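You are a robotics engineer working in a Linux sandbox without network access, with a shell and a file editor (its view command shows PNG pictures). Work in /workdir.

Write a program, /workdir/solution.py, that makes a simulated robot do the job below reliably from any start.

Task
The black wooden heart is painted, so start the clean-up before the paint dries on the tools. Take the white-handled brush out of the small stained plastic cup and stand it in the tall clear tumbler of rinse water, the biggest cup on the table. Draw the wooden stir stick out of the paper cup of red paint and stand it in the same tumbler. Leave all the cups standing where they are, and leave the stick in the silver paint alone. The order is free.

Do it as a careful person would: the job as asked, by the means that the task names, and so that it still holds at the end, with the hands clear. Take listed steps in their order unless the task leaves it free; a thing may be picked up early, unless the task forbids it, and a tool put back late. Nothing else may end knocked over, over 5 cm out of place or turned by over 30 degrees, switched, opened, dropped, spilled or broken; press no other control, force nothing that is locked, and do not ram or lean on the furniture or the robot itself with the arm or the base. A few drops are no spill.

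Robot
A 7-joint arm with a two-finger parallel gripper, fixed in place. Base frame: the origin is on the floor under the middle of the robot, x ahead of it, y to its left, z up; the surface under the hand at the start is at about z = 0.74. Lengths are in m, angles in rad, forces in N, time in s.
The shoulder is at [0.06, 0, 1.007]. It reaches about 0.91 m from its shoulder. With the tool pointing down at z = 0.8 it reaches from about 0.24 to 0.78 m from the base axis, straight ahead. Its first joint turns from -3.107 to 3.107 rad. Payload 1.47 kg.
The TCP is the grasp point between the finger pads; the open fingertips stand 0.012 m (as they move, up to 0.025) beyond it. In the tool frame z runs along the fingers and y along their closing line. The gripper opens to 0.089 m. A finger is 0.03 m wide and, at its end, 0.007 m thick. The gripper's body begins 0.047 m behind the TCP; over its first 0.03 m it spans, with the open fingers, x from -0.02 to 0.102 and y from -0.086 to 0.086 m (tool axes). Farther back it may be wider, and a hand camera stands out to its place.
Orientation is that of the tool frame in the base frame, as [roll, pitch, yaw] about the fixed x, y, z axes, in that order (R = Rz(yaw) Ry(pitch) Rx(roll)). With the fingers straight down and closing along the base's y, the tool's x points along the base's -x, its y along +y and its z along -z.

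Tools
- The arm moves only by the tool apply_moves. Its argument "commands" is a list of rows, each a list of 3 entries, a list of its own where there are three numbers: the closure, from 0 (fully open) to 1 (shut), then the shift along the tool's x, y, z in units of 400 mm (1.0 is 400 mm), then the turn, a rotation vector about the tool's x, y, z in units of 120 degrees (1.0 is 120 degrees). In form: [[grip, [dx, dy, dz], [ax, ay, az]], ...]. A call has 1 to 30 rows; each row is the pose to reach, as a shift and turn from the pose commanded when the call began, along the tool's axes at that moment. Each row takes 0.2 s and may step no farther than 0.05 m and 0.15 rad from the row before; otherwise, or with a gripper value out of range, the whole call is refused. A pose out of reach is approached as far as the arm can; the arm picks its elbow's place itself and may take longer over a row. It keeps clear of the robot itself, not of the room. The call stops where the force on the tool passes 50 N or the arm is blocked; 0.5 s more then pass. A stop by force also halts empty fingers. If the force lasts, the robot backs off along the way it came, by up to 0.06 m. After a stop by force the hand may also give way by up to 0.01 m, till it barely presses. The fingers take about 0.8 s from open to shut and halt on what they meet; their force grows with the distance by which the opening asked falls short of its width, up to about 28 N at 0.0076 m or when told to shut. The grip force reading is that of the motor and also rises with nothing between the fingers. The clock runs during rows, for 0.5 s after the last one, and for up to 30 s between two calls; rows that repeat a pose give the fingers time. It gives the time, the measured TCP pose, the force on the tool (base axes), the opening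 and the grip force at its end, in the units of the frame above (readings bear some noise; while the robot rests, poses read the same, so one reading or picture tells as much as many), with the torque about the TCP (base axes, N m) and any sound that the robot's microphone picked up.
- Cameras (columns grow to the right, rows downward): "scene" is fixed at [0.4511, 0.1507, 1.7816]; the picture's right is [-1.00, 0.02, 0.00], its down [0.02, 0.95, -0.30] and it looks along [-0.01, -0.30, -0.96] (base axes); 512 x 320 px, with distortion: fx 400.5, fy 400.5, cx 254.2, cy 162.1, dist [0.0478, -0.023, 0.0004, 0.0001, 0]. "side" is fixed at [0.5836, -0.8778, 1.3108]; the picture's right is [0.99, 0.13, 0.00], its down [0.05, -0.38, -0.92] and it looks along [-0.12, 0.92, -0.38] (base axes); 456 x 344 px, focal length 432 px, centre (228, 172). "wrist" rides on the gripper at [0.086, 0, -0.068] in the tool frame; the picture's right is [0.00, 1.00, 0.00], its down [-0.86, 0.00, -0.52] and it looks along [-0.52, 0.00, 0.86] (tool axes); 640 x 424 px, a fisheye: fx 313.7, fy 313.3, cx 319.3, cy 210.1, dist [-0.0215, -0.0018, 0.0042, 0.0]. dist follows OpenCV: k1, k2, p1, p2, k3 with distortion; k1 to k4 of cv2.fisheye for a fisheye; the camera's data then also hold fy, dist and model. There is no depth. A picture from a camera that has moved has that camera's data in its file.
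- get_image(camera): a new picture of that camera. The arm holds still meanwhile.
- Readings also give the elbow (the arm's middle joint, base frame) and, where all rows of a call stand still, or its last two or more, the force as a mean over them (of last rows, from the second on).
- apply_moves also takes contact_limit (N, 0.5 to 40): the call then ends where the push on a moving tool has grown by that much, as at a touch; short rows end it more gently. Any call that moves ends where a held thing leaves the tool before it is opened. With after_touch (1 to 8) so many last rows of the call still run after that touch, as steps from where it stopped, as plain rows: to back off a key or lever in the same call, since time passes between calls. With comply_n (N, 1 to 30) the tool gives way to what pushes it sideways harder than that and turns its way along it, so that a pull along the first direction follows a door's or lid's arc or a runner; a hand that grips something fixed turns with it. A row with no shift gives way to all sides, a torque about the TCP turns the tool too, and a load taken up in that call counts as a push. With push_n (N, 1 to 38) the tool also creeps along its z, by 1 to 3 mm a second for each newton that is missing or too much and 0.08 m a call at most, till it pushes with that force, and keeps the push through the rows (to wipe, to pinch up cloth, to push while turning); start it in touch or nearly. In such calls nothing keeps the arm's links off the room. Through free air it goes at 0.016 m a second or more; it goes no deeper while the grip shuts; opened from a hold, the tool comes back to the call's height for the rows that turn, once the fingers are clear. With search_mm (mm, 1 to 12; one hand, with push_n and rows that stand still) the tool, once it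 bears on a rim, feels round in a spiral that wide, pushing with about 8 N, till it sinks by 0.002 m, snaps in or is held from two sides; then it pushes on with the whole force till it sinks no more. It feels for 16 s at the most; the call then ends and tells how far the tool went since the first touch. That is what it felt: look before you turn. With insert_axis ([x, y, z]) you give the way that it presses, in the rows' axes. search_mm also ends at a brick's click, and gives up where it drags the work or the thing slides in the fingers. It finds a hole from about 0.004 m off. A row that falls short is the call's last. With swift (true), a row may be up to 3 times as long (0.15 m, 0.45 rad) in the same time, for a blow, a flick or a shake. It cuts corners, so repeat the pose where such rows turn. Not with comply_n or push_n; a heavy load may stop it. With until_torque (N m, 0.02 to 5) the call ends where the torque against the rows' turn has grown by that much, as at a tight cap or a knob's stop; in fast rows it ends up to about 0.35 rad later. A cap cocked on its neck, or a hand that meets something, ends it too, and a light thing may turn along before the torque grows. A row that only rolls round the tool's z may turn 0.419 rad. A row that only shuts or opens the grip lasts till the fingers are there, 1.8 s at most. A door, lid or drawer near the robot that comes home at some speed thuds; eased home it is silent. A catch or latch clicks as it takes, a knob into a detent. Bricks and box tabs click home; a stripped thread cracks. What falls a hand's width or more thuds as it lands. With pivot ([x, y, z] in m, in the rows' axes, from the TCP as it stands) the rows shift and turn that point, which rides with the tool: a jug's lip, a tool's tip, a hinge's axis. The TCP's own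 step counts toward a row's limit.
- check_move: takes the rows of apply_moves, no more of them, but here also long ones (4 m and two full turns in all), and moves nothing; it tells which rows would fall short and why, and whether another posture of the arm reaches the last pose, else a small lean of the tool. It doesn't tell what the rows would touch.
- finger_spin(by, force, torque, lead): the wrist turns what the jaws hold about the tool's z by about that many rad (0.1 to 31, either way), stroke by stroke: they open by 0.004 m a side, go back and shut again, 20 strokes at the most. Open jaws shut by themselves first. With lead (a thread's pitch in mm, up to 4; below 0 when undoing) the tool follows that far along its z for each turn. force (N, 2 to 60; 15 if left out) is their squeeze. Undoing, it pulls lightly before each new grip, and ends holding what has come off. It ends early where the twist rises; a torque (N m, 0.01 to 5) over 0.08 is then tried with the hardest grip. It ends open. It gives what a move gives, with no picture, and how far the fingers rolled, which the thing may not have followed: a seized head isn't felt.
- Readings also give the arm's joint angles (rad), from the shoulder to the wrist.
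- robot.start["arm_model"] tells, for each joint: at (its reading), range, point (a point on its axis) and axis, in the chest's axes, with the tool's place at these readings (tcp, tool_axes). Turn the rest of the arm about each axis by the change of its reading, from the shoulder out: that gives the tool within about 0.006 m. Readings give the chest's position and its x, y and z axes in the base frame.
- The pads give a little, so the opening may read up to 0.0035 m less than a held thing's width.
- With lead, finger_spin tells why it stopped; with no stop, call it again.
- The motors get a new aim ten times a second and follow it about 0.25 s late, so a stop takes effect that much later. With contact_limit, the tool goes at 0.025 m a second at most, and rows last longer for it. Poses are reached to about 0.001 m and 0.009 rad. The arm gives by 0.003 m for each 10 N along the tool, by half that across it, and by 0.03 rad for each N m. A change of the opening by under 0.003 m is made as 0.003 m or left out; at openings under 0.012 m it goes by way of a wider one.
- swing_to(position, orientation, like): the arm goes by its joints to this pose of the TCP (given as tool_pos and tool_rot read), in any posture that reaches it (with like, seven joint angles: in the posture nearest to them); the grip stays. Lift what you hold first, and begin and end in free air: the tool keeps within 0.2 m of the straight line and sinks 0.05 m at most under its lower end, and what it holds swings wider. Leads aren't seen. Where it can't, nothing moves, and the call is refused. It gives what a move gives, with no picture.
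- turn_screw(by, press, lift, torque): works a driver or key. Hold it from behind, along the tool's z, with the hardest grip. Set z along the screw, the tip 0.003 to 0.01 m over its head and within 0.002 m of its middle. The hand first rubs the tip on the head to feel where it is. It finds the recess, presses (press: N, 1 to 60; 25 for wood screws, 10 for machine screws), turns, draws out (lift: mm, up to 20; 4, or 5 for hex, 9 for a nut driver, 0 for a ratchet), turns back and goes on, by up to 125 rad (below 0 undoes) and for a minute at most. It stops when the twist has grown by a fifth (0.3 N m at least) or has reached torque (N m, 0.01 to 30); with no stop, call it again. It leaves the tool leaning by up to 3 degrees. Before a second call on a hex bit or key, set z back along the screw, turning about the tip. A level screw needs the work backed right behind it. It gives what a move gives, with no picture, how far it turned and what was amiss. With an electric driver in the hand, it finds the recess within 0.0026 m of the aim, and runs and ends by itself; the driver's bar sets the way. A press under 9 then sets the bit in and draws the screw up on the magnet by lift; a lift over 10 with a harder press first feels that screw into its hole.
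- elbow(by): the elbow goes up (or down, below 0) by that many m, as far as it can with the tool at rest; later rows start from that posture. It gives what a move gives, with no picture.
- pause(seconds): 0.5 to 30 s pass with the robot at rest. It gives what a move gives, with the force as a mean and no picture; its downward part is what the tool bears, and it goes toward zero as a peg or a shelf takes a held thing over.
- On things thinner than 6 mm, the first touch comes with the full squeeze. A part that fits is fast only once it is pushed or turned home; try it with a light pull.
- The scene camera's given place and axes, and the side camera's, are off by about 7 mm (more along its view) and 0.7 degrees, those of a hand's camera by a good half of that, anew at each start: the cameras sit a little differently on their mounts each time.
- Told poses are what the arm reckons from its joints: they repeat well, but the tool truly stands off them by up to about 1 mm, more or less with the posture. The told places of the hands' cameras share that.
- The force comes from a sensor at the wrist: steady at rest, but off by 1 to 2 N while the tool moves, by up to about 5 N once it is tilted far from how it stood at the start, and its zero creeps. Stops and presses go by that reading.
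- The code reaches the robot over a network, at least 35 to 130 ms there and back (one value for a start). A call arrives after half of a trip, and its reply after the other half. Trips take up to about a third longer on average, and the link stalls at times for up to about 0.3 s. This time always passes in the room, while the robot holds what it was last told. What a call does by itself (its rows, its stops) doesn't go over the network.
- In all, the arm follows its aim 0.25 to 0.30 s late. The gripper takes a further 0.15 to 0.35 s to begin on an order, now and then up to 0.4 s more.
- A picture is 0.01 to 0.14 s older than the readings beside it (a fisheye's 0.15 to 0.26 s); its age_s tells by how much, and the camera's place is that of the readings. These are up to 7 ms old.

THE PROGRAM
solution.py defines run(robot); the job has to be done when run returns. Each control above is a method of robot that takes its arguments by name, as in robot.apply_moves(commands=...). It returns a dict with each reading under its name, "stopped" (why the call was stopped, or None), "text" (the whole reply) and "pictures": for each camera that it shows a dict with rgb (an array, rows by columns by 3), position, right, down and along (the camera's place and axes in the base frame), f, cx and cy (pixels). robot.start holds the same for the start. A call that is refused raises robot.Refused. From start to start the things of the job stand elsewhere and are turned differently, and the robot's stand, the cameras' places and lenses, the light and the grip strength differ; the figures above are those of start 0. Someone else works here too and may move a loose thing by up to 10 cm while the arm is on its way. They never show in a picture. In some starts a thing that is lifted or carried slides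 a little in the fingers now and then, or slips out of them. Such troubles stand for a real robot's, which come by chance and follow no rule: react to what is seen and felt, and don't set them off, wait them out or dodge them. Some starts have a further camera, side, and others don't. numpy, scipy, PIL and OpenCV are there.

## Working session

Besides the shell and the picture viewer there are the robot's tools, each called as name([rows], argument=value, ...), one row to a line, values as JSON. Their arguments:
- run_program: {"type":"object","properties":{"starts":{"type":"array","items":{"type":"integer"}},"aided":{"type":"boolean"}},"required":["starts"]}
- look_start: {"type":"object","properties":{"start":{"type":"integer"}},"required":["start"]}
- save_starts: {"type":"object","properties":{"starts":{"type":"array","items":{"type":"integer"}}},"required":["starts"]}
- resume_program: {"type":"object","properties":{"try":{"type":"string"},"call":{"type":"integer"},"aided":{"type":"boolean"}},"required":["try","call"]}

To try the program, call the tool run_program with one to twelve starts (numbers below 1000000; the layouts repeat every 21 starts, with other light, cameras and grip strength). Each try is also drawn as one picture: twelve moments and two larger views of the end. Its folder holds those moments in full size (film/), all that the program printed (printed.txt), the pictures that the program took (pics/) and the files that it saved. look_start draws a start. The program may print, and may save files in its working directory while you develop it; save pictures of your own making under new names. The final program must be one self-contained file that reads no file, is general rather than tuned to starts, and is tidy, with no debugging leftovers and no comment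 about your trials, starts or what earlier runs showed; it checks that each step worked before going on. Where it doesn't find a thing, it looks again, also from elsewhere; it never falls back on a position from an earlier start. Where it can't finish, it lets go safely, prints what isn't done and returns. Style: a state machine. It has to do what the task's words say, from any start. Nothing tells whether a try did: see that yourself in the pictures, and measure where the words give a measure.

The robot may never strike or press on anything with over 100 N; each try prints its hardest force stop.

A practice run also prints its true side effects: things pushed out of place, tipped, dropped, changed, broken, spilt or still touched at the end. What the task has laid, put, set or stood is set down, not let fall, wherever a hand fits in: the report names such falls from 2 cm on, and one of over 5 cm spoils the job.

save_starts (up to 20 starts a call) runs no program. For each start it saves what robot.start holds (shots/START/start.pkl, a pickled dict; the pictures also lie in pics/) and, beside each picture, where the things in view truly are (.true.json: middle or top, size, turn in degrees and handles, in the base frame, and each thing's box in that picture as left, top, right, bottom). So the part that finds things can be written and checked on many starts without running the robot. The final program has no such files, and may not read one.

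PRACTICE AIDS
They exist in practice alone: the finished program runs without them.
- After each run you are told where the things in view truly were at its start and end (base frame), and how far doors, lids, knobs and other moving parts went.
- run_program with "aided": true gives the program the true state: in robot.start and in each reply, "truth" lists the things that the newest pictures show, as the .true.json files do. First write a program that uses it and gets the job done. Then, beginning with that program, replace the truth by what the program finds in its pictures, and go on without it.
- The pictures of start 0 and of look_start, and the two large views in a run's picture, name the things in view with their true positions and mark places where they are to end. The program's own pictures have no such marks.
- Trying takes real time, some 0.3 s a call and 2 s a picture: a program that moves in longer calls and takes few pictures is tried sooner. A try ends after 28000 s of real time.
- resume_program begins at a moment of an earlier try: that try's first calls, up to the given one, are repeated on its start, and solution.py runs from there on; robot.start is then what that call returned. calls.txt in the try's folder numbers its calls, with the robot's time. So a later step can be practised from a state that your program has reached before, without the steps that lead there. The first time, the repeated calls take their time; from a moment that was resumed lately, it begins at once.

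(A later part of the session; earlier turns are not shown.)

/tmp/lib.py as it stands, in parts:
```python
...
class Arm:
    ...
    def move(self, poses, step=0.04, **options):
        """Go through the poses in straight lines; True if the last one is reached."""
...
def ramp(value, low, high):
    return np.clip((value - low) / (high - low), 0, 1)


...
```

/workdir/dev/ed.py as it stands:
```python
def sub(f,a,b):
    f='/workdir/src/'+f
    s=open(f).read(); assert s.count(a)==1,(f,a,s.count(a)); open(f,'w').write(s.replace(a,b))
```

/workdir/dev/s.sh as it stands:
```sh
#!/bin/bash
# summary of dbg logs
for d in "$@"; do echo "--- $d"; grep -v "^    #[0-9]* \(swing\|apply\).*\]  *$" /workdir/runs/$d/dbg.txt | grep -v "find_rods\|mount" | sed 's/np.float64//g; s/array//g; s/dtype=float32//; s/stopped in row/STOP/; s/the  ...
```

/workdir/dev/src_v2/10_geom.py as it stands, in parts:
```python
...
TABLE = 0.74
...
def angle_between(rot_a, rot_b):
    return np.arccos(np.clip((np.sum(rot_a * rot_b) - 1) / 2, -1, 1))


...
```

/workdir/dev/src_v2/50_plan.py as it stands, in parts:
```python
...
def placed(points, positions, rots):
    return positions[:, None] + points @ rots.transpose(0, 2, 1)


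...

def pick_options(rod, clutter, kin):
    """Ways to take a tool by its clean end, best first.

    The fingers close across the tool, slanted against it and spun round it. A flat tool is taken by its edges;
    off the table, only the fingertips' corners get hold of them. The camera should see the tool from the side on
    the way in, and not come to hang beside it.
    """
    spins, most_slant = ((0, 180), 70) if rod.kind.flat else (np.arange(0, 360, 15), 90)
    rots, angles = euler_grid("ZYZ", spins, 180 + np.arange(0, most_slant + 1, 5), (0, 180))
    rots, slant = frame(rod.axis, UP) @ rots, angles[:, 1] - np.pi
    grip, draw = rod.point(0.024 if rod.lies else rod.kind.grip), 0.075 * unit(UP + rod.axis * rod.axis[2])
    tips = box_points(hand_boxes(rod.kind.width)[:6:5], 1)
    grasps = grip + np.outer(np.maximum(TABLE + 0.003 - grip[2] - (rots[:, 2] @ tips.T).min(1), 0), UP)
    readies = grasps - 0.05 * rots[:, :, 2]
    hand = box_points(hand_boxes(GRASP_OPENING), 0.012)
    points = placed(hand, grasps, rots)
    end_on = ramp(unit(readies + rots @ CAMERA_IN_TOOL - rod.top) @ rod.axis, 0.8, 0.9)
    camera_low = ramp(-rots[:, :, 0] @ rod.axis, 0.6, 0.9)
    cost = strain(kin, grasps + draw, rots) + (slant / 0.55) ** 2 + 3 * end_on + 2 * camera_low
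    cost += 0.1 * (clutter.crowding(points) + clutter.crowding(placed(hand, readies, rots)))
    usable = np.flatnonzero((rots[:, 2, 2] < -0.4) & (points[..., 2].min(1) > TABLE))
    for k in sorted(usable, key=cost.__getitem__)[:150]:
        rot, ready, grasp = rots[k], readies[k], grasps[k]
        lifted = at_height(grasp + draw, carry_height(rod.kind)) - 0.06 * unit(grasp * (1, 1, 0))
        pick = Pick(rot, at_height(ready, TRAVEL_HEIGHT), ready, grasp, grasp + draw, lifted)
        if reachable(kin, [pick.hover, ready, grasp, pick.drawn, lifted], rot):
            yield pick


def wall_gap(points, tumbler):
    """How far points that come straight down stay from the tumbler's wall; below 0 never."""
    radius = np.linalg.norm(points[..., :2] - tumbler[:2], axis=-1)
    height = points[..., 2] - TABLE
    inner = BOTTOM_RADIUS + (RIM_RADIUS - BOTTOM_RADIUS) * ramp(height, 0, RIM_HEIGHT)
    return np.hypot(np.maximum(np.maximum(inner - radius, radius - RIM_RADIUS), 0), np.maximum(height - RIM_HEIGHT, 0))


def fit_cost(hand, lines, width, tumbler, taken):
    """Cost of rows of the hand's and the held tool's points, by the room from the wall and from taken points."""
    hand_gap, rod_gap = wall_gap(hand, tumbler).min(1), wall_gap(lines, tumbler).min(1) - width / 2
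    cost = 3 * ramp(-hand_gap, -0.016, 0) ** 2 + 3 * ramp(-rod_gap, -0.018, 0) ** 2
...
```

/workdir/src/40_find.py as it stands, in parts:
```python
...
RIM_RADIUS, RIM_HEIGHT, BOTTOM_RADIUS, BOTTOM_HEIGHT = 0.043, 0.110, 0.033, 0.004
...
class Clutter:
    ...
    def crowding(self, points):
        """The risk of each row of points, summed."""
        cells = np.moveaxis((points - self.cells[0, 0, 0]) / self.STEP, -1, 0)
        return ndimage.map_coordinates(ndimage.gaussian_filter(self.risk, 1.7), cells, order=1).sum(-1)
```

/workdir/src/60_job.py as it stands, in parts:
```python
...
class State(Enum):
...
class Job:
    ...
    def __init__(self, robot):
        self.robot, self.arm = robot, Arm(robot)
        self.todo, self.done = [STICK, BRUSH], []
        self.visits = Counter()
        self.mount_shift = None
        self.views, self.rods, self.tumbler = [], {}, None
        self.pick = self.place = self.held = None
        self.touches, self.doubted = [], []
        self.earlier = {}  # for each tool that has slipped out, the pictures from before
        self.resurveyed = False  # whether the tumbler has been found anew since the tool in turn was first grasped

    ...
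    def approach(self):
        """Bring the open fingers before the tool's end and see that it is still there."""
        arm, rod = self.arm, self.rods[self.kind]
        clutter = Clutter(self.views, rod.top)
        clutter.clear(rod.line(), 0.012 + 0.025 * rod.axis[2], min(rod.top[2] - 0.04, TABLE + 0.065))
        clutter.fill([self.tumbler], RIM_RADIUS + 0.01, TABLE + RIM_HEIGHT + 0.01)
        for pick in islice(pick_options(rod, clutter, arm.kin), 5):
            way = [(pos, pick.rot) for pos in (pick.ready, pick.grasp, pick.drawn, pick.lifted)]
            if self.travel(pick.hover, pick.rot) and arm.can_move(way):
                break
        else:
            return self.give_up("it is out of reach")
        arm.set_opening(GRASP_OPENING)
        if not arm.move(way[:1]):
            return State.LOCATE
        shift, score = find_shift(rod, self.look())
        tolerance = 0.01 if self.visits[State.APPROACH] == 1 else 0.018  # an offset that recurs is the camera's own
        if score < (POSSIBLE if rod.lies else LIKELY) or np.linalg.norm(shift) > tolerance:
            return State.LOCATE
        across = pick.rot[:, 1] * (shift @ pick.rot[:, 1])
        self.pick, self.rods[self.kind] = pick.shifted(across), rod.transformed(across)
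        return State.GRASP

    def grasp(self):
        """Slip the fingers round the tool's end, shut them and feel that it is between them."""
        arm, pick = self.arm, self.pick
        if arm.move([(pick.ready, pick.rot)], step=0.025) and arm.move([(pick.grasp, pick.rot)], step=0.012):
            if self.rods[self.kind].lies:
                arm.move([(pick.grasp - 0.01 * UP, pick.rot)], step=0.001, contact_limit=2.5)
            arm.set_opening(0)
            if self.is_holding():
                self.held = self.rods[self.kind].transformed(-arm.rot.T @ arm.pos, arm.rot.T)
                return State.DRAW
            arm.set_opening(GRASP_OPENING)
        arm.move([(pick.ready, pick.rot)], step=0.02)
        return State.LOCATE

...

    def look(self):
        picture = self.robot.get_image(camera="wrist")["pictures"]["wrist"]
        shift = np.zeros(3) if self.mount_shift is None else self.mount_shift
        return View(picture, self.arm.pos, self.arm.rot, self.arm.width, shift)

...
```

```bash
cd /workdir/dev && cp -r ../src src_v3 && python3 - <<'E'
from ed import sub
sub('50_plan.py','''def pick_options(rod, clutter, kin):
    """Ways to take a tool by its clean end, best first.
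''','''def wall_gap(points, tumbler):
    """How far points that come straight down stay from the tumbler's wall; below 0 never."""
    radius = np.linalg.norm(points[..., :2] - tumbler[:2], axis=-1)
    height = points[..., 2] - TABLE
    inner = BOTTOM_RADIUS + (RIM_RADIUS - BOTTOM_RADIUS) * ramp(height, 0, RIM_HEIGHT)
    return np.hypot(np.maximum(np.maximum(inner - radius, radius - RIM_RADIUS), 0), np.maximum(height - RIM_HEIGHT, 0))


def pick_options(rod, tumbler, blocked, clutter, kin):
    """Ways to take a tool by its clean end, clear of the tumbler and unlike the blocked ways, best first.
''')
sub('50_plan.py','''            yield pick


def wall_gap(points, tumbler):
    """How far points that come straight down stay from the tumbler's wall; below 0 never."""
    radius = np.linalg.norm(points[..., :2] - tumbler[:2], axis=-1)
    height = points[..., 2] - TABLE
    inner = BOTTOM_RADIUS + (RIM_RADIUS - BOTTOM_RADIUS) * ramp(height, 0, RIM_HEIGHT)
    return np.hypot(np.maximum(np.maximum(inner - radius, radius - RIM_RADIUS), 0), np.maximum(height - RIM_HEIGHT, 0))
''','''            yield pick
''')
sub('50_plan.py','''    points = placed(hand, grasps, rots)
''','''    points = np.hstack([placed(hand, grasps, rots), placed(hand, readies, rots)])
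''')
sub('50_plan.py','''    cost += 0.1 * (clutter.crowding(points) + clutter.crowding(placed(hand, readies, rots)))
    usable = np.flatnonzero((rots[:, 2, 2] < -0.4) & (points[..., 2].min(1) > TABLE))
    for k in sorted(usable, key=cost.__getitem__)[:150]:
''','''    cost += 0.1 * clutter.crowding(points)
    usable = (rots[:, 2, 2] < -0.4) & (points[..., 2].min(1) > TABLE) & (wall_gap(points, tumbler).min(1) > 0.007)
    for way in blocked:
        usable &= (angle_between(rots, way.rot) > 0.2) | (np.linalg.norm(grasps - way.grasp, axis=1) > 0.02)
    for k in sorted(np.flatnonzero(usable), key=cost.__getitem__)[:150]:
''')
sub('10_geom.py','''np.sum(rot_a * rot_b) - 1''','''np.sum(rot_a * rot_b, axis=(-2, -1)) - 1''')
sub('60_job.py','''        self.touches, self.doubted = [], []
''','''        self.touches, self.doubted, self.blocked = [], [], []
''')
sub('60_job.py','''pick_options(rod, clutter, arm.kin), 5):''','''pick_options(rod, self.tumbler, self.blocked, clutter, arm.kin), 5):''')
sub('60_job.py','''        if not arm.move(way[:1]):
            return State.LOCATE
        shift''','''        if not self.reach_in(pick, pick.ready, step=0.04):
            return State.LOCATE
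        shift''')
sub('60_job.py','''        if arm.move([(pick.ready, pick.rot)], step=0.025) and arm.move([(pick.grasp, pick.rot)], step=0.012):''','''        if self.reach_in(pick, pick.ready, step=0.025) and self.reach_in(pick, pick.grasp, step=0.012):''')
sub('60_job.py','''    def look(self):
''','''    def reach_in(self, pick, pos, step):
        """Go to a place of a pick, by touch if the tool lies low between the cups; a blocked pick is noted."""
        options = dict(step=0.005, contact_limit=3) if self.rods[self.kind].lies else dict(step=step)
        arrived = self.arm.move([(pos, pick.rot)], **options)
        if not arrived:
            self.blocked.append(pick)
        return arrived

    def look(self):
''')
E
cd .. && python3 dev/build.py shim slip3 && diff -r dev/src_v3 src
```

```text
diff -r dev/src_v3/10_geom.py src/10_geom.py
50c50
<     return np.arccos(np.clip((np.sum(rot_a * rot_b) - 1) / 2, -1, 1))
---
>     return np.arccos(np.clip((np.sum(rot_a * rot_b, axis=(-2, -1)) - 1) / 2, -1, 1))
diff -r dev/src_v3/50_plan.py src/50_plan.py
92,93c92,101
< def pick_options(rod, clutter, kin):
<     """Ways to take a tool by its clean end, best first.
---
> def wall_gap(points, tumbler):
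>     """How far points that come straight down stay from the tumbler's wall; below 0 never."""
>     radius = np.linalg.norm(points[..., :2] - tumbler[:2], axis=-1)
>     height = points[..., 2] - TABLE
>     inner = BOTTOM_RADIUS + (RIM_RADIUS - BOTTOM_RADIUS) * ramp(height, 0, RIM_HEIGHT)
>     return np.hypot(np.maximum(np.maximum(inner - radius, radius - RIM_RADIUS), 0), np.maximum(height - RIM_HEIGHT, 0))
> 
> 
> def pick_options(rod, tumbler, blocked, clutter, kin):
>     """Ways to take a tool by its clean end, clear of the tumbler and unlike the blocked ways, best first.
107c115
<     points = placed(hand, grasps, rots)
---
>     points = np.hstack([placed(hand, grasps, rots), placed(hand, readies, rots)])
111,113c119,123
<     cost += 0.1 * (clutter.crowding(points) + clutter.crowding(placed(hand, readies, rots)))
<     usable = np.flatnonzero((rots[:, 2, 2] < -0.4) & (points[..., 2].min(1) > TABLE))
<     for k in sorted(usable, key=cost.__getitem__)[:150]:
---
>     cost += 0.1 * clutter.crowding(points)
>     usable = (rots[:, 2, 2] < -0.4) & (points[..., 2].min(1) > TABLE) & (wall_gap(points, tumbler).min(1) > 0.007)
>     for way in blocked:
>         usable &= (angle_between(rots, way.rot) > 0.2) | (np.linalg.norm(grasps - way.grasp, axis=1) > 0.02)
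>     for k in sorted(np.flatnonzero(usable), key=cost.__getitem__)[:150]:
119,126d128
< 
< 
< def wall_gap(points, tumbler):
<     """How far points that come straight down stay from the tumbler's wall; below 0 never."""
<     radius = np.linalg.norm(points[..., :2] - tumbler[:2], axis=-1)
<     height = points[..., 2] - TABLE
<     inner = BOTTOM_RADIUS + (RIM_RADIUS - BOTTOM_RADIUS) * ramp(height, 0, RIM_HEIGHT)
<     return np.hypot(np.maximum(np.maximum(inner - radius, radius - RIM_RADIUS), 0), np.maximum(height - RIM_HEIGHT, 0))
diff -r dev/src_v3/60_job.py src/60_job.py
36c36
<         self.touches, self.doubted = [], []
---
>         self.touches, self.doubted, self.blocked = [], [], []
103c103
<         for pick in islice(pick_options(rod, clutter, arm.kin), 5):
---
>         for pick in islice(pick_options(rod, self.tumbler, self.blocked, clutter, arm.kin), 5):
110c110
<         if not arm.move(way[:1]):
---
>         if not self.reach_in(pick, pick.ready, step=0.04):
123c123
<         if arm.move([(pick.ready, pick.rot)], step=0.025) and arm.move([(pick.grasp, pick.rot)], step=0.012):
---
>         if self.reach_in(pick, pick.ready, step=0.025) and self.reach_in(pick, pick.grasp, step=0.012):
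252a253,260
> 
>     def reach_in(self, pick, pos, step):
>         """Go to a place of a pick, by touch if the tool lies low between the cups; a blocked pick is noted."""
>         options = dict(step=0.005, contact_limit=3) if self.rods[self.kind].lies else dict(step=step)
>         arrived = self.arm.move([(pos, pick.rot)], **options)
>         if not arrived:
>             self.blocked.append(pick)
>         return arrived
```

run_program(starts=[152,154,157,158,159,160], aided=true)

```text
start 152: the program ran to its end; ended at 206 s after 110 calls; force stops 0; side effects: red stick was dropped, not set down; picture: runs/030_start152/film.png
truly, at the start (base frame, m): art brush middle [0.872, -0.067, 0.814], turned 179.0 degrees; rinse cup middle [0.383, -0.243, 0.795], turned 125.0 degrees; red stir stick middle [0.627, -0.154, 0.791], turned -20.0 degrees; pearl paint flip lid middle [0.607, -0.298, 0.836], turned to -0.0 degrees (shut 0.0, open 150.0); pearl paint cap middle [0.607, -0.298, 0.824], turned -5.0 degrees; gold paint flip lid middle [0.582, -0.354, 0.836], turned to -0.0 degrees (shut 0.0, open 150.0); gold paint cap middle [0.582, -0.354, 0.824], turned -1.0 degrees; red paint tube middle [0.673, -0.04, 0.83], turned 173.0 degrees; red paint cup middle [0.635, -0.139, 0.768], turned -6.0 degrees; pearl paint bottle middle [0.607, -0.298, 0.784], turned -5.0 degrees; gold paint bottle middle [0.582, -0.354, 0.784], turned -1.0 degrees
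truly, at the end (base frame, m): art brush middle [0.872, -0.067, 0.814], turned 179.0 degrees; rinse cup middle [0.383, -0.243, 0.795], turned 125.0 degrees; red stir stick middle [0.452, -0.257, 0.741], turned 157.0 degrees; pearl paint flip lid middle [0.607, -0.298, 0.836], turned to -0.0 degrees (shut 0.0, open 150.0); pearl paint cap middle [0.607, -0.298, 0.824], turned -5.0 degrees; gold paint flip lid middle [0.582, -0.354, 0.836], turned to -0.0 degrees (shut 0.0, open 150.0); gold paint cap middle [0.582, -0.354, 0.824], turned -1.0 degrees; pearl paint bottle middle [0.607, -0.298, 0.784], turned -5.0 degrees; gold paint bottle middle [0.582, -0.354, 0.784], turned -1.0 degrees; red paint cup middle [0.635, -0.137, 0.768], turned -4.0 degrees; red paint tube middle [0.673, -0.04, 0.83], turned 173.0 degrees; gold paint cup middle [0.697, -0.158, 0.768], turned -10.0 degrees; texture paste tube middle [0.73, -0.011, 0.837], turned 169.0 degrees; tube cap middle [0.673, -0.04, 0.751], turned 173.0 degrees; portion cup middle [0.744, -0.371, 0.766], turned 161.0 degrees; silver stir stick middle [0.782, -0.096, 0.791], turned 87.0 degrees
truly, parts that move: pearl paint flip lid turns from 0 (shut) to 150 (open) degrees: -0 at the start, -0 to -0 on the way, -0 at the end; gold paint flip lid turns from 0 (shut) to 150 (open) degrees: -0 at the start, -0 to -0 on the way, -0 at the end
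The stir stick slipped out of the fingers; looking for it.
The stir stick slipped out of the fingers; looking for it.
The stir stick slipped out of the fingers; looking for it.
Leaving the stir stick: it is out of reach.
NOT DONE: the stir stick is not seen standing in the tumbler.
NOT DONE: the brush is not seen standing in the tumbler.

start 154: the program ran to its end; ended at 321 s after 173 calls; force stops 0; side effects: red stick was dropped, not set down; picture: runs/030_start154/film.png
truly, at the start (base frame, m): art brush middle [0.822, -0.067, 0.814], turned 179.0 degrees; rinse cup middle [0.374, -0.069, 0.795], turned 3.0 degrees; red stir stick middle [0.577, -0.154, 0.791], turned -20.0 degrees; pearl paint flip lid middle [0.557, -0.298, 0.836], turned to -0.0 degrees (shut 0.0, open 150.0); gold paint flip lid middle [0.532, -0.354, 0.836], turned to -0.0 degrees (shut 0.0, open 150.0); pearl paint cap middle [0.557, -0.298, 0.824], turned -5.0 degrees; gold paint cap middle [0.532, -0.354, 0.824], turned -1.0 degrees; pearl paint bottle middle [0.557, -0.298, 0.784], turned -5.0 degrees; gold paint bottle middle [0.532, -0.354, 0.784], turned -1.0 degrees; red paint cup middle [0.585, -0.139, 0.768], turned -6.0 degrees; red paint tube middle [0.623, -0.04, 0.83], turned 173.0 degrees; gold paint cup middle [0.647, -0.158, 0.768], turned -10.0 degrees
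truly, at the end (base frame, m): art brush middle [0.822, -0.067, 0.814], turned 179.0 degrees; rinse cup middle [0.374, -0.069, 0.795], turned 3.0 degrees; red stir stick middle [0.367, -0.267, 0.741], turned -140.0 degrees; red paint tube middle [0.623, -0.04, 0.83], turned 173.0 degrees; red paint cup middle [0.583, -0.137, 0.768], turned 0.0 degrees; texture paste tube middle [0.68, -0.011, 0.837], turned 169.0 degrees; pearl paint flip lid middle [0.557, -0.298, 0.836], turned to -0.0 degrees (shut 0.0, open 150.0); tube cap middle [0.623, -0.04, 0.751], turned 173.0 degrees; pearl paint cap middle [0.557, -0.298, 0.824], turned -5.0 degrees; gold paint cup middle [0.647, -0.158, 0.768], turned -10.0 degrees; gold paint flip lid middle [0.532, -0.354, 0.836], turned to -0.0 degrees (shut 0.0, open 150.0); pearl paint bottle middle [0.557, -0.298, 0.784], turned -5.0 degrees; gold paint cap middle [0.532, -0.354, 0.824], turned -1.0 degrees; tube cap middle [0.68, -0.011, 0.754], turned 169.0 degrees
truly, parts that move: pearl paint flip lid turns from 0 (shut) to 150 (open) degrees: -0 at the start, -0 to -0 on the way, -0 at the end; gold paint flip lid turns from 0 (shut) to 150 (open) degrees: -0 at the start, -0 to -0 on the way, -0 at the end
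The stir stick slipped out of the fingers; looking for it.
The stir stick slipped out of the fingers; looking for it.
The stir stick slipped out of the fingers; looking for it.
The stir stick slipped out of the fingers; looking for it.
The stir stick slipped out of the fingers; looking for it.
Leaving the stir stick: too many attempts.
NOT DONE: the stir stick is not seen standing in the tumbler.
NOT DONE: the brush is not seen standing in the tumbler.

start 157: the program ran to its end; ended at 138 s after 77 calls; force stops 0; side effects: none; picture: runs/030_start157/film.png
truly, at the start (base frame, m): art brush middle [0.872, -0.067, 0.814], turned 179.0 degrees; rinse cup middle [0.48, -0.072, 0.795], turned -118.0 degrees; red stir stick middle [0.627, -0.154, 0.791], turned -20.0 degrees; gold paint flip lid middle [0.582, -0.354, 0.836], turned to -0.0 degrees (shut 0.0, open 150.0); pearl paint flip lid middle [0.607, -0.298, 0.836], turned to -0.0 degrees (shut 0.0, open 150.0); gold paint cap middle [0.582, -0.354, 0.824], turned -1.0 degrees
truly, at the end (base frame, m): art brush middle [0.872, -0.067, 0.814], turned 179.0 degrees; rinse cup middle [0.48, -0.072, 0.795], turned -118.0 degrees; red stir stick middle [0.484, -0.072, 0.79], turned 57.0 degrees; pearl paint flip lid middle [0.607, -0.298, 0.836], turned to -0.0 degrees (shut 0.0, open 150.0); red paint tube middle [0.673, -0.04, 0.83], turned 173.0 degrees; pearl paint cap middle [0.607, -0.298, 0.824], turned -5.0 degrees; red paint cup middle [0.635, -0.139, 0.768], turned -6.0 degrees; gold paint flip lid middle [0.582, -0.354, 0.836], turned to -0.0 degrees (shut 0.0, open 150.0); gold paint cap middle [0.582, -0.354, 0.824], turned -1.0 degrees; pearl paint bottle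 middle [0.607, -0.298, 0.784], turned -5.0 degrees; texture paste tube middle [0.73, -0.011, 0.837], turned 169.0 degrees; tube cap middle [0.673, -0.04, 0.751], turned 173.0 degrees; gold paint cup middle [0.697, -0.158, 0.768], turned -10.0 degrees; gold paint bottle middle [0.582, -0.354, 0.784], turned -1.0 degrees; tube cap middle [0.73, -0.011, 0.754], turned 169.0 degrees; silver stir stick middle [0.782, -0.096, 0.791], turned 87.0 degrees
truly, parts that move: gold paint flip lid turns from 0 (shut) to 150 (open) degrees: -0 at the start, -0 to -0 on the way, -0 at the end; pearl paint flip lid turns from 0 (shut) to 150 (open) degrees: -0 at the start, -0 to -0 on the way, -0 at the end
The stir stick slipped out of the fingers; looking for it.
The stir stick stands in the tumbler.
NOT DONE: the brush is not seen standing in the tumbler.

start 158: the program ran to its end; ended at 137 s after 80 calls; force stops 0; side effects: none; picture: runs/030_start158/film.png
truly, at the start (base frame, m): art brush middle [0.822, -0.017, 0.814], turned 179.0 degrees; rinse cup middle [0.285, -0.042, 0.795], turned 9.0 degrees; red stir stick middle [0.577, -0.104, 0.791], turned -20.0 degrees; gold paint flip lid middle [0.532, -0.304, 0.836], turned to -0.0 degrees (shut 0.0, open 150.0); gold paint cap middle [0.532, -0.304, 0.824], turned -1.0 degrees; pearl paint flip lid middle [0.557, -0.248, 0.836], turned to -0.0 degrees (shut 0.0, open 150.0); pearl paint cap middle [0.557, -0.248, 0.824], turned -5.0 degrees; gold paint bottle middle [0.532, -0.304, 0.784], turned -1.0 degrees; pearl paint bottle middle [0.557, -0.248, 0.784], turned -5.0 degrees
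truly, at the end (base frame, m): art brush middle [0.822, -0.017, 0.814], turned 179.0 degrees; rinse cup middle [0.285, -0.042, 0.795], turned 9.0 degrees; red stir stick middle [0.267, -0.046, 0.798], turned -90.0 degrees; pearl paint flip lid middle [0.557, -0.248, 0.836], turned to -0.0 degrees (shut 0.0, open 150.0); red paint tube middle [0.623, 0.01, 0.83], turned 173.0 degrees; pearl paint cap middle [0.557, -0.248, 0.824], turned -5.0 degrees; red paint cup middle [0.585, -0.088, 0.768], turned -4.0 degrees; gold paint flip lid middle [0.532, -0.304, 0.836], turned to -0.0 degrees (shut 0.0, open 150.0); gold paint cap middle [0.532, -0.304, 0.824], turned -1.0 degrees; pearl paint bottle middle [0.557, -0.248, 0.784], turned -5.0 degrees; tube cap middle [0.623, 0.01, 0.751], turned 173.0 degrees; texture paste tube middle [0.68, 0.039, 0.837], turned 169.0 degrees; gold paint bottle middle [0.532, -0.304, 0.784], turned -1.0 degrees; gold paint cup middle [0.647, -0.108, 0.768], turned -10.0 degrees
truly, parts that move: gold paint flip lid turns from 0 (shut) to 150 (open) degrees: -0 at the start, -0 to -0 on the way, -0 at the end; pearl paint flip lid turns from 0 (shut) to 150 (open) degrees: -0 at the start, -0 to -0 on the way, -0 at the end
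The stir stick slipped out of the fingers; looking for it.
The stir stick stands in the tumbler.
NOT DONE: the brush is not seen standing in the tumbler.

start 159: the program ran to its end; ended at 140 s after 77 calls; force stops 0; side effects: none; picture: runs/030_start159/film.png
truly, at the start (base frame, m): art brush middle [0.822, -0.017, 0.814], turned 179.0 degrees; rinse cup middle [0.354, -0.1, 0.795], turned 53.0 degrees; red stir stick middle [0.577, -0.104, 0.791], turned -20.0 degrees; gold paint flip lid middle [0.532, -0.304, 0.836], turned to -0.0 degrees (shut 0.0, open 150.0); gold paint cap middle [0.532, -0.304, 0.824], turned -1.0 degrees; pearl paint flip lid middle [0.557, -0.248, 0.836], turned to -0.0 degrees (shut 0.0, open 150.0); pearl paint cap middle [0.557, -0.248, 0.824], turned -5.0 degrees; gold paint bottle middle [0.532, -0.304, 0.784], turned -1.0 degrees; pearl paint bottle middle [0.557, -0.248, 0.784], turned -5.0 degrees
truly, at the end (base frame, m): art brush middle [0.822, -0.017, 0.814], turned 179.0 degrees; rinse cup middle [0.354, -0.1, 0.795], turned 53.0 degrees; red stir stick middle [0.351, -0.102, 0.79], turned 147.0 degrees; pearl paint flip lid middle [0.557, -0.248, 0.836], turned to -0.0 degrees (shut 0.0, open 150.0); pearl paint cap middle [0.557, -0.248, 0.824], turned -5.0 degrees; gold paint flip lid middle [0.532, -0.304, 0.836], turned to -0.0 degrees (shut 0.0, open 150.0); gold paint cap middle [0.532, -0.304, 0.824], turned -1.0 degrees; pearl paint bottle middle [0.557, -0.248, 0.784], turned -5.0 degrees; gold paint bottle middle [0.532, -0.304, 0.784], turned -1.0 degrees; red paint cup middle [0.586, -0.089, 0.768], turned -7.0 degrees; red paint tube middle [0.623, 0.01, 0.83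], turned 173.0 degrees; gold paint cup middle [0.647, -0.108, 0.768], turned -10.0 degrees; tube cap middle [0.623, 0.01, 0.751], turned 173.0 degrees; texture paste tube middle [0.68, 0.039, 0.837], turned 169.0 degrees
truly, parts that move: gold paint flip lid turns from 0 (shut) to 150 (open) degrees: -0 at the start, -0 to -0 on the way, -0 at the end; pearl paint flip lid turns from 0 (shut) to 150 (open) degrees: -0 at the start, -0 to -0 on the way, -0 at the end
The stir stick slipped out of the fingers; looking for it.
The stir stick stands in the tumbler.
NOT DONE: the brush is not seen standing in the tumbler.

start 160: the program ran to its end; ended at 86 s after 53 calls; force stops 0; side effects: none; picture: runs/030_start160/film.png
truly, at the start (base frame, m): art brush middle [0.822, -0.017, 0.814], turned 179.0 degrees; rinse cup middle [0.287, -0.147, 0.795], turned -66.0 degrees; red stir stick middle [0.577, -0.104, 0.791], turned -20.0 degrees; gold paint flip lid middle [0.532, -0.304, 0.836], turned to -0.0 degrees (shut 0.0, open 150.0); gold paint cap middle [0.532, -0.304, 0.824], turned -1.0 degrees; pearl paint flip lid middle [0.557, -0.248, 0.836], turned to -0.0 degrees (shut 0.0, open 150.0); pearl paint cap middle [0.557, -0.248, 0.824], turned -5.0 degrees; gold paint bottle middle [0.532, -0.304, 0.784], turned -1.0 degrees; pearl paint bottle middle [0.557, -0.248, 0.784], turned -5.0 degrees
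truly, at the end (base frame, m): art brush middle [0.822, -0.017, 0.814], turned 179.0 degrees; rinse cup middle [0.287, -0.147, 0.795], turned -66.0 degrees; red stir stick middle [0.317, -0.18, 0.741], turned -51.0 degrees; pearl paint flip lid middle [0.557, -0.248, 0.836], turned to -0.0 degrees (shut 0.0, open 150.0); pearl paint cap middle [0.557, -0.248, 0.824], turned -5.0 degrees; red paint cup middle [0.584, -0.088, 0.768], turned -5.0 degrees; gold paint flip lid middle [0.532, -0.304, 0.836], turned to -0.0 degrees (shut 0.0, open 150.0); red paint tube middle [0.623, 0.01, 0.83], turned 173.0 degrees; gold paint cap middle [0.532, -0.304, 0.824], turned -1.0 degrees; pearl paint bottle middle [0.557, -0.248, 0.784], turned -5.0 degrees; gold paint bottle middle [0.532, -0.304, 0.784], turned -1.0 degrees; tube cap middle [0.623, 0.01, 0.751], turned 173.0 degrees; gold paint cup middle [0.647, -0.108, 0.768], turned -10.0 degrees; texture paste tube middle [0.68, 0.039, 0.837], turned 169.0 degrees
truly, parts that move: gold paint flip lid turns from 0 (shut) to 150 (open) degrees: -0 at the start, -0 to -0 on the way, -0 at the end; pearl paint flip lid turns from 0 (shut) to 150 (open) degrees: -0 at the start, -0 to -0 on the way, -0 at the end
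The stir stick slipped out of the fingers; looking for it.
Leaving the stir stick: it is out of reach.
NOT DONE: the stir stick is not seen standing in the tumbler.
NOT DONE: the brush is not seen standing in the tumbler.
```

```bash
cd /workdir && dev/s.sh 030_start152 030_start154 | grep -v "find_tumblers\|follow_t\|find_standing\|'brush'" | head -150
```

```text
--- 030_start152
== survey stir stick 0.0
 find_rod 4.4s ('stir stick', '0.74 mid [ 0.63 -0.152 0.785] ax [-0.27 -0.52 0.81] err [ 0.0025 0.0022 -0.0056]')
== locate stir stick 9.9
 find_rod 0.8s ('stir stick', '0.79 mid [ 0.627 -0.153 0.787] ax [-0.25 -0.51 0.83] err [-0.0004 0.0013 -0.0035]')
== approach stir stick 24.5
 find_shift 0.0s (([-0.001, -0.001, 0. ], ), (0.7960329727114489))
 pick z [ 0.1835 0.3699 -0.9108] x [0.4047 0.8159 0.4129] slant 10.0
== grasp stir stick 31.7
== draw stir stick 35.8
== carry stir stick 40.5
HOOK slip stir stick 0.3
{'name': 'red stir stick', 'centre': [0.477, -0.264, 0.741], 'size': [0.01, 0.002, 0.114], 'yaw': -17.0, 'tilt': 90, 'foot_top_z': [0.74, 0.742]}
== confirm stir stick 47.6
== survey stir stick 54.1
 find_rod 16.5s ('stir stick', '0.71 mid [ 0.479 -0.26 0.735] ax [-0.29 -0.96 -0.04] err [ 0.0016 0.0039 -0.0059]')
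== locate stir stick 64.3
 find_rod 1.4s ('stir stick', '0.85 mid [ 0.479 -0.261 0.74 ] ax [-0.3 -0.95 -0.03] err [ 0.0016 0.0033 -0.0009]')
== approach stir stick 80.8
 find_shift 0.0s (([-0.003, -0.001, 0. ], ), (0.6582989245653151))
 pick z [ 0.2333 0.7477 -0.6217] x [0.1852 0.5935 0.7833] slant 40.0
== grasp stir stick 97.2
 #56 apply 102.4 [0.4665, -0.2923, 0.7668] [-1.0, 0.8, 0.1, 1.6, 0.7, 1.4, -2.5] 0.036 [0.2, 0.4, 0.7] STOP 6: touch
== draw stir stick 104.0
 #58 apply 105.5 [0.4664, -0.2893, 0.8155] [-1.0, 0.7, 0.1, 1.6, 0.7, 1.5, -2.5] 0.0 [0.1, 0.3, -0.4] STOP 5: the held thing left the tool; the commanded pose is now the 
== confirm stir stick 105.5
== survey stir stick 116.7
 find_rod 6.3s ('stir stick', '0.75 mid [ 0.474 -0.26 0.735] ax [-0.35 -0.94 -0.03] err [ 0.0023 0.0035 -0.0063]')
== locate stir stick 126.1
 find_rod 1.6s ('stir stick', '0.85 mid [ 0.475 -0.259 0.74 ] ax [-0.36 -0.93 -0.02] err [ 0.0028 0.0035 -0.0011]')
== approach stir stick 142.2
 find_shift 0.0s (([-0.003, -0.001, 0. ], ), (0.6611730704704919))
 pick z [ 0.3145 0.8161 -0.4849] x [0.1743 0.4524 0.8746] slant 30.0
== grasp stir stick 159.2
 #87 apply 164.7 [0.4607, -0.2891, 0.765] [-1.0, 0.9, 0.0, 1.6, 0.8, 1.5, -2.6] 0.0365 [0.1, 0.5, 0.7] STOP 6: touch
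== draw stir stick 166.3
 #90 apply 169.8 [0.4321, -0.2698, 0.961] [-1.1, 0.4, 0.1, 1.7, 0.8, 1.7, -2.4] 0.0 [0.4, 0.4, -0.4] STOP 5: the held thing left the tool; the commanded pose is now the m
== confirm stir stick 169.8
== survey stir stick 179.8
 find_rod 5.6s ('stir stick', '0.71 mid [ 0.455 -0.253 0.733] ax [-0.38 -0.93 -0.02] err [ 0.0027 0.0041 -0.0077]')
== locate stir stick 190.1
 find_rod 1.3s ('stir stick', '0.76 mid [ 0.454 -0.253 0.737] ax [-0.38 -0.93 0.01] err [ 0.0018 0.0036 -0.0037]')
== approach stir stick 205.7
 pick z [ 0.3145 0.8161 -0.4849] x [0.1743 0.4524 0.8746] slant 89.0
== choose brush 205.7
== locate brush 205.7
== choose 205.7
--- 030_start154
== survey stir stick 0.0
 find_rod 6.6s ('stir stick', '0.77 mid [ 0.577 -0.155 0.785] ax [-0.31 -0.45 0.83] err [ 0.0003 -0.0006 -0.0056]')
== locate stir stick 9.7
 find_rod 1.8s ('stir stick', '0.79 mid [ 0.575 -0.152 0.786] ax [-0.23 -0.55 0.81] err [-0.0023 0.0025 -0.005 ]')
== approach stir stick 24.4
 find_shift 0.0s (([ 0.001, -0.002, 0. ], ), (0.7982612257489867))
 pick z [ 0.1727 0.4094 -0.8959] x [0.3482 0.8255 0.4443] slant 10.0
== grasp stir stick 32.0
== draw stir stick 36.1
== carry stir stick 40.0
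HOOK slip stir stick 0.45
{'name': 'red stir stick', 'centre': [0.405, -0.198, 0.741], 'size': [0.01, 0.002, 0.114], 'yaw': -28.0, 'tilt': 90, 'foot_top_z': [0.74, 0.742]}
== confirm stir stick 46.8
== survey stir stick 54.6
 find_rod 5.5s ('stir stick', '0.74 mid [ 0.404 -0.194 0.742] ax [-0.46 -0.89 -0.03] err [-0.0008 0.0036 0.001 ]')
== locate stir stick 65.2
 REFUSED swing_to it found no way there; nothing moved
 find_rod 1.3s ('stir stick', '0.87 mid [ 0.404 -0.196 0.741] ax [-0.46 -0.88 -0.04] err [-0.0008 0.0022 -0.0002]')
== approach stir stick 81.4
 find_shift 0.0s (([0.001, 0. , 0. ], ), (0.6768246740102767))
 pick z [ 0.1748 0.333 -0.9266] x [-0.4307 -0.8204 -0.3761] slant 70.0
== grasp stir stick 97.5
 #57 apply 103.8 [0.3898, -0.2255, 0.7683] [-0.8, 0.2, 0.1, 2.4, 0.6, 0.7, 0.8] 0.0357 [0.5, -0.2, 0.2] STOP 6: touch
== draw stir stick 105.4
 #60 apply 109.5 [0.3395, -0.1927, 1.0513] [-0.8, -0.4, -0.0, 2.2, 0.3, 1.5, 1.1] 0.0 [0.2, -0.5, 0.2] STOP 8: the held thing left the tool; the commanded pose is now the
== confirm stir stick 109.5
== survey stir stick 119.4
 find_rod 5.4s ('stir stick', '0.80 mid [ 0.481 -0.259 0.737] ax [0.12 0.99 0.02] err [-0.001 0.0006 -0.0039]')
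== locate stir stick 129.3
 find_rod 1.7s ('stir stick', '0.87 mid [ 0.481 -0.26 0.743] ax [ 0.11 0.99 -0. ] err [-0.0007 0.0001 0.0019]')
== approach stir stick 144.0
 find_shift 0.0s (([-0.001, 0.004, 0. ], ), (0.2010891524566882))
 pick z [ 0.1748 0.333 -0.9266] x [-0.4307 -0.8204 -0.3761] slant 111.0
== locate stir stick 159.8
 find_rod 1.7s ('stir stick', '0.87 mid [ 0.482 -0.259 0.739] ax [0.11 0.99 0.02] err [-0. 0.0007 -0.0025]')
== approach stir stick 168.3
 find_shift 0.0s (([-0.002, 0. , 0. ], ), (0.25469674547354143))
 pick z [-0.0544 -0.476 -0.8778] x [ 0.0997 0.8721 -0.4791] slant 60.0
== grasp stir stick 183.3
 #100 apply 189.0 [0.4836, -0.2266, 0.7687] [-0.4, 0.4, -0.0, 2.2, -0.9, 0.6, -1.0] 0.0361 [0.2, -0.2, 0.5] STOP 7: touch
== draw stir stick 190.6
 #103 apply 194.4 [0.4359, -0.2021, 1.0254] [-0.3, -0.3, 0.1, 2.2, -0.5, 1.2, -1.5] 0.0 [-0.2, -0.9, -0.7] STOP 8: the held thing left the tool; the commanded pose is now
== confirm stir stick 194.4
== survey stir stick 203.8
 find_rod 4.8s ('stir stick', '0.67 mid [ 0.41 -0.311 0.737] ax [-0.83 0.56 0.01] err [-0.0003 0.0014 -0.0041]')
== locate stir stick 214.4
 find_rod 1.3s ('stir stick', '0.83 mid [ 0.411 -0.312 0.741] ax [-0.84 0.55 -0.01] err [ 0.0009 0.0003 -0.0003]')
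== approach stir stick 228.3
 find_shift 0.0s (([0., 0., 0.], ), (0.6859322499540101))
 pick z [ 0.2904 -0.1907 -0.9377] x [ 0.7838 -0.5148 0.3474] slant 70.0
== grasp stir stick 242.8
 #131 apply 248.1 [0.3837, -0.2939, 0.7681] [-0.8, 0.2, 0.2, 2.6, 0.8, -0.0, -0.9] 0.0357 [0.5, 0.0, 0.2] STOP 6: touch
== draw stir stick 249.7
 #134 apply 253.3 [0.3558, -0.272, 0.9681] [-0.7, -0.5, -0.1, 2.6, 0.0, 0.7, -0.2] 0.0 [0.3, -0.2, 0.2] STOP 5: the held thing left the tool; the commanded pose is now th
== confirm stir stick 253.3
== survey stir stick 263.2
 find_rod 4.6s ('stir stick', '0.81 mid [ 0.375 -0.286 0.74 ] ax [-0.62 0.78 0.02] err [ 0.0001 0.0011 -0.0008]')
== locate stir stick 273.3
 find_rod 1.1s ('stir stick', '0.84 mid [ 0.376 -0.287 0.74 ] ax [-0.62 0.78 0. ] err [ 0.0005 -0.0005 -0.0007]')
== approach stir stick 286.0
 find_shift 0.0s (([0., 0., 0.], ), (0.679142362137578))
 pick z [ 0.2114 -0.266 -0.9405] x [ 0.5851 -0.7363 0.3398] slant 70.0
== grasp stir stick 300.4
 #163 apply 305.7 [0.3556, -0.2617, 0.7683] [-1.0, 0.2, 0.1, 2.6, -1.3, 0.0, 1.3] 0.0361 [0.0, 0.3, 0.4] STOP 6: touch
== draw stir stick 307.3
 #165 apply 309.5 [0.3546, -0.2616, 0.8455] [-0.9, -0.2, 0.2, 2.8, -0.1, 0.2, 0.3] 0.0 [0.3, -0.4, 0.2] STOP 7: the held thing left the tool; the commanded pose is now th
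== confirm stir stick 309.5
== choose brush 321.1
== locate brush 321.1
== choose 321.1
```

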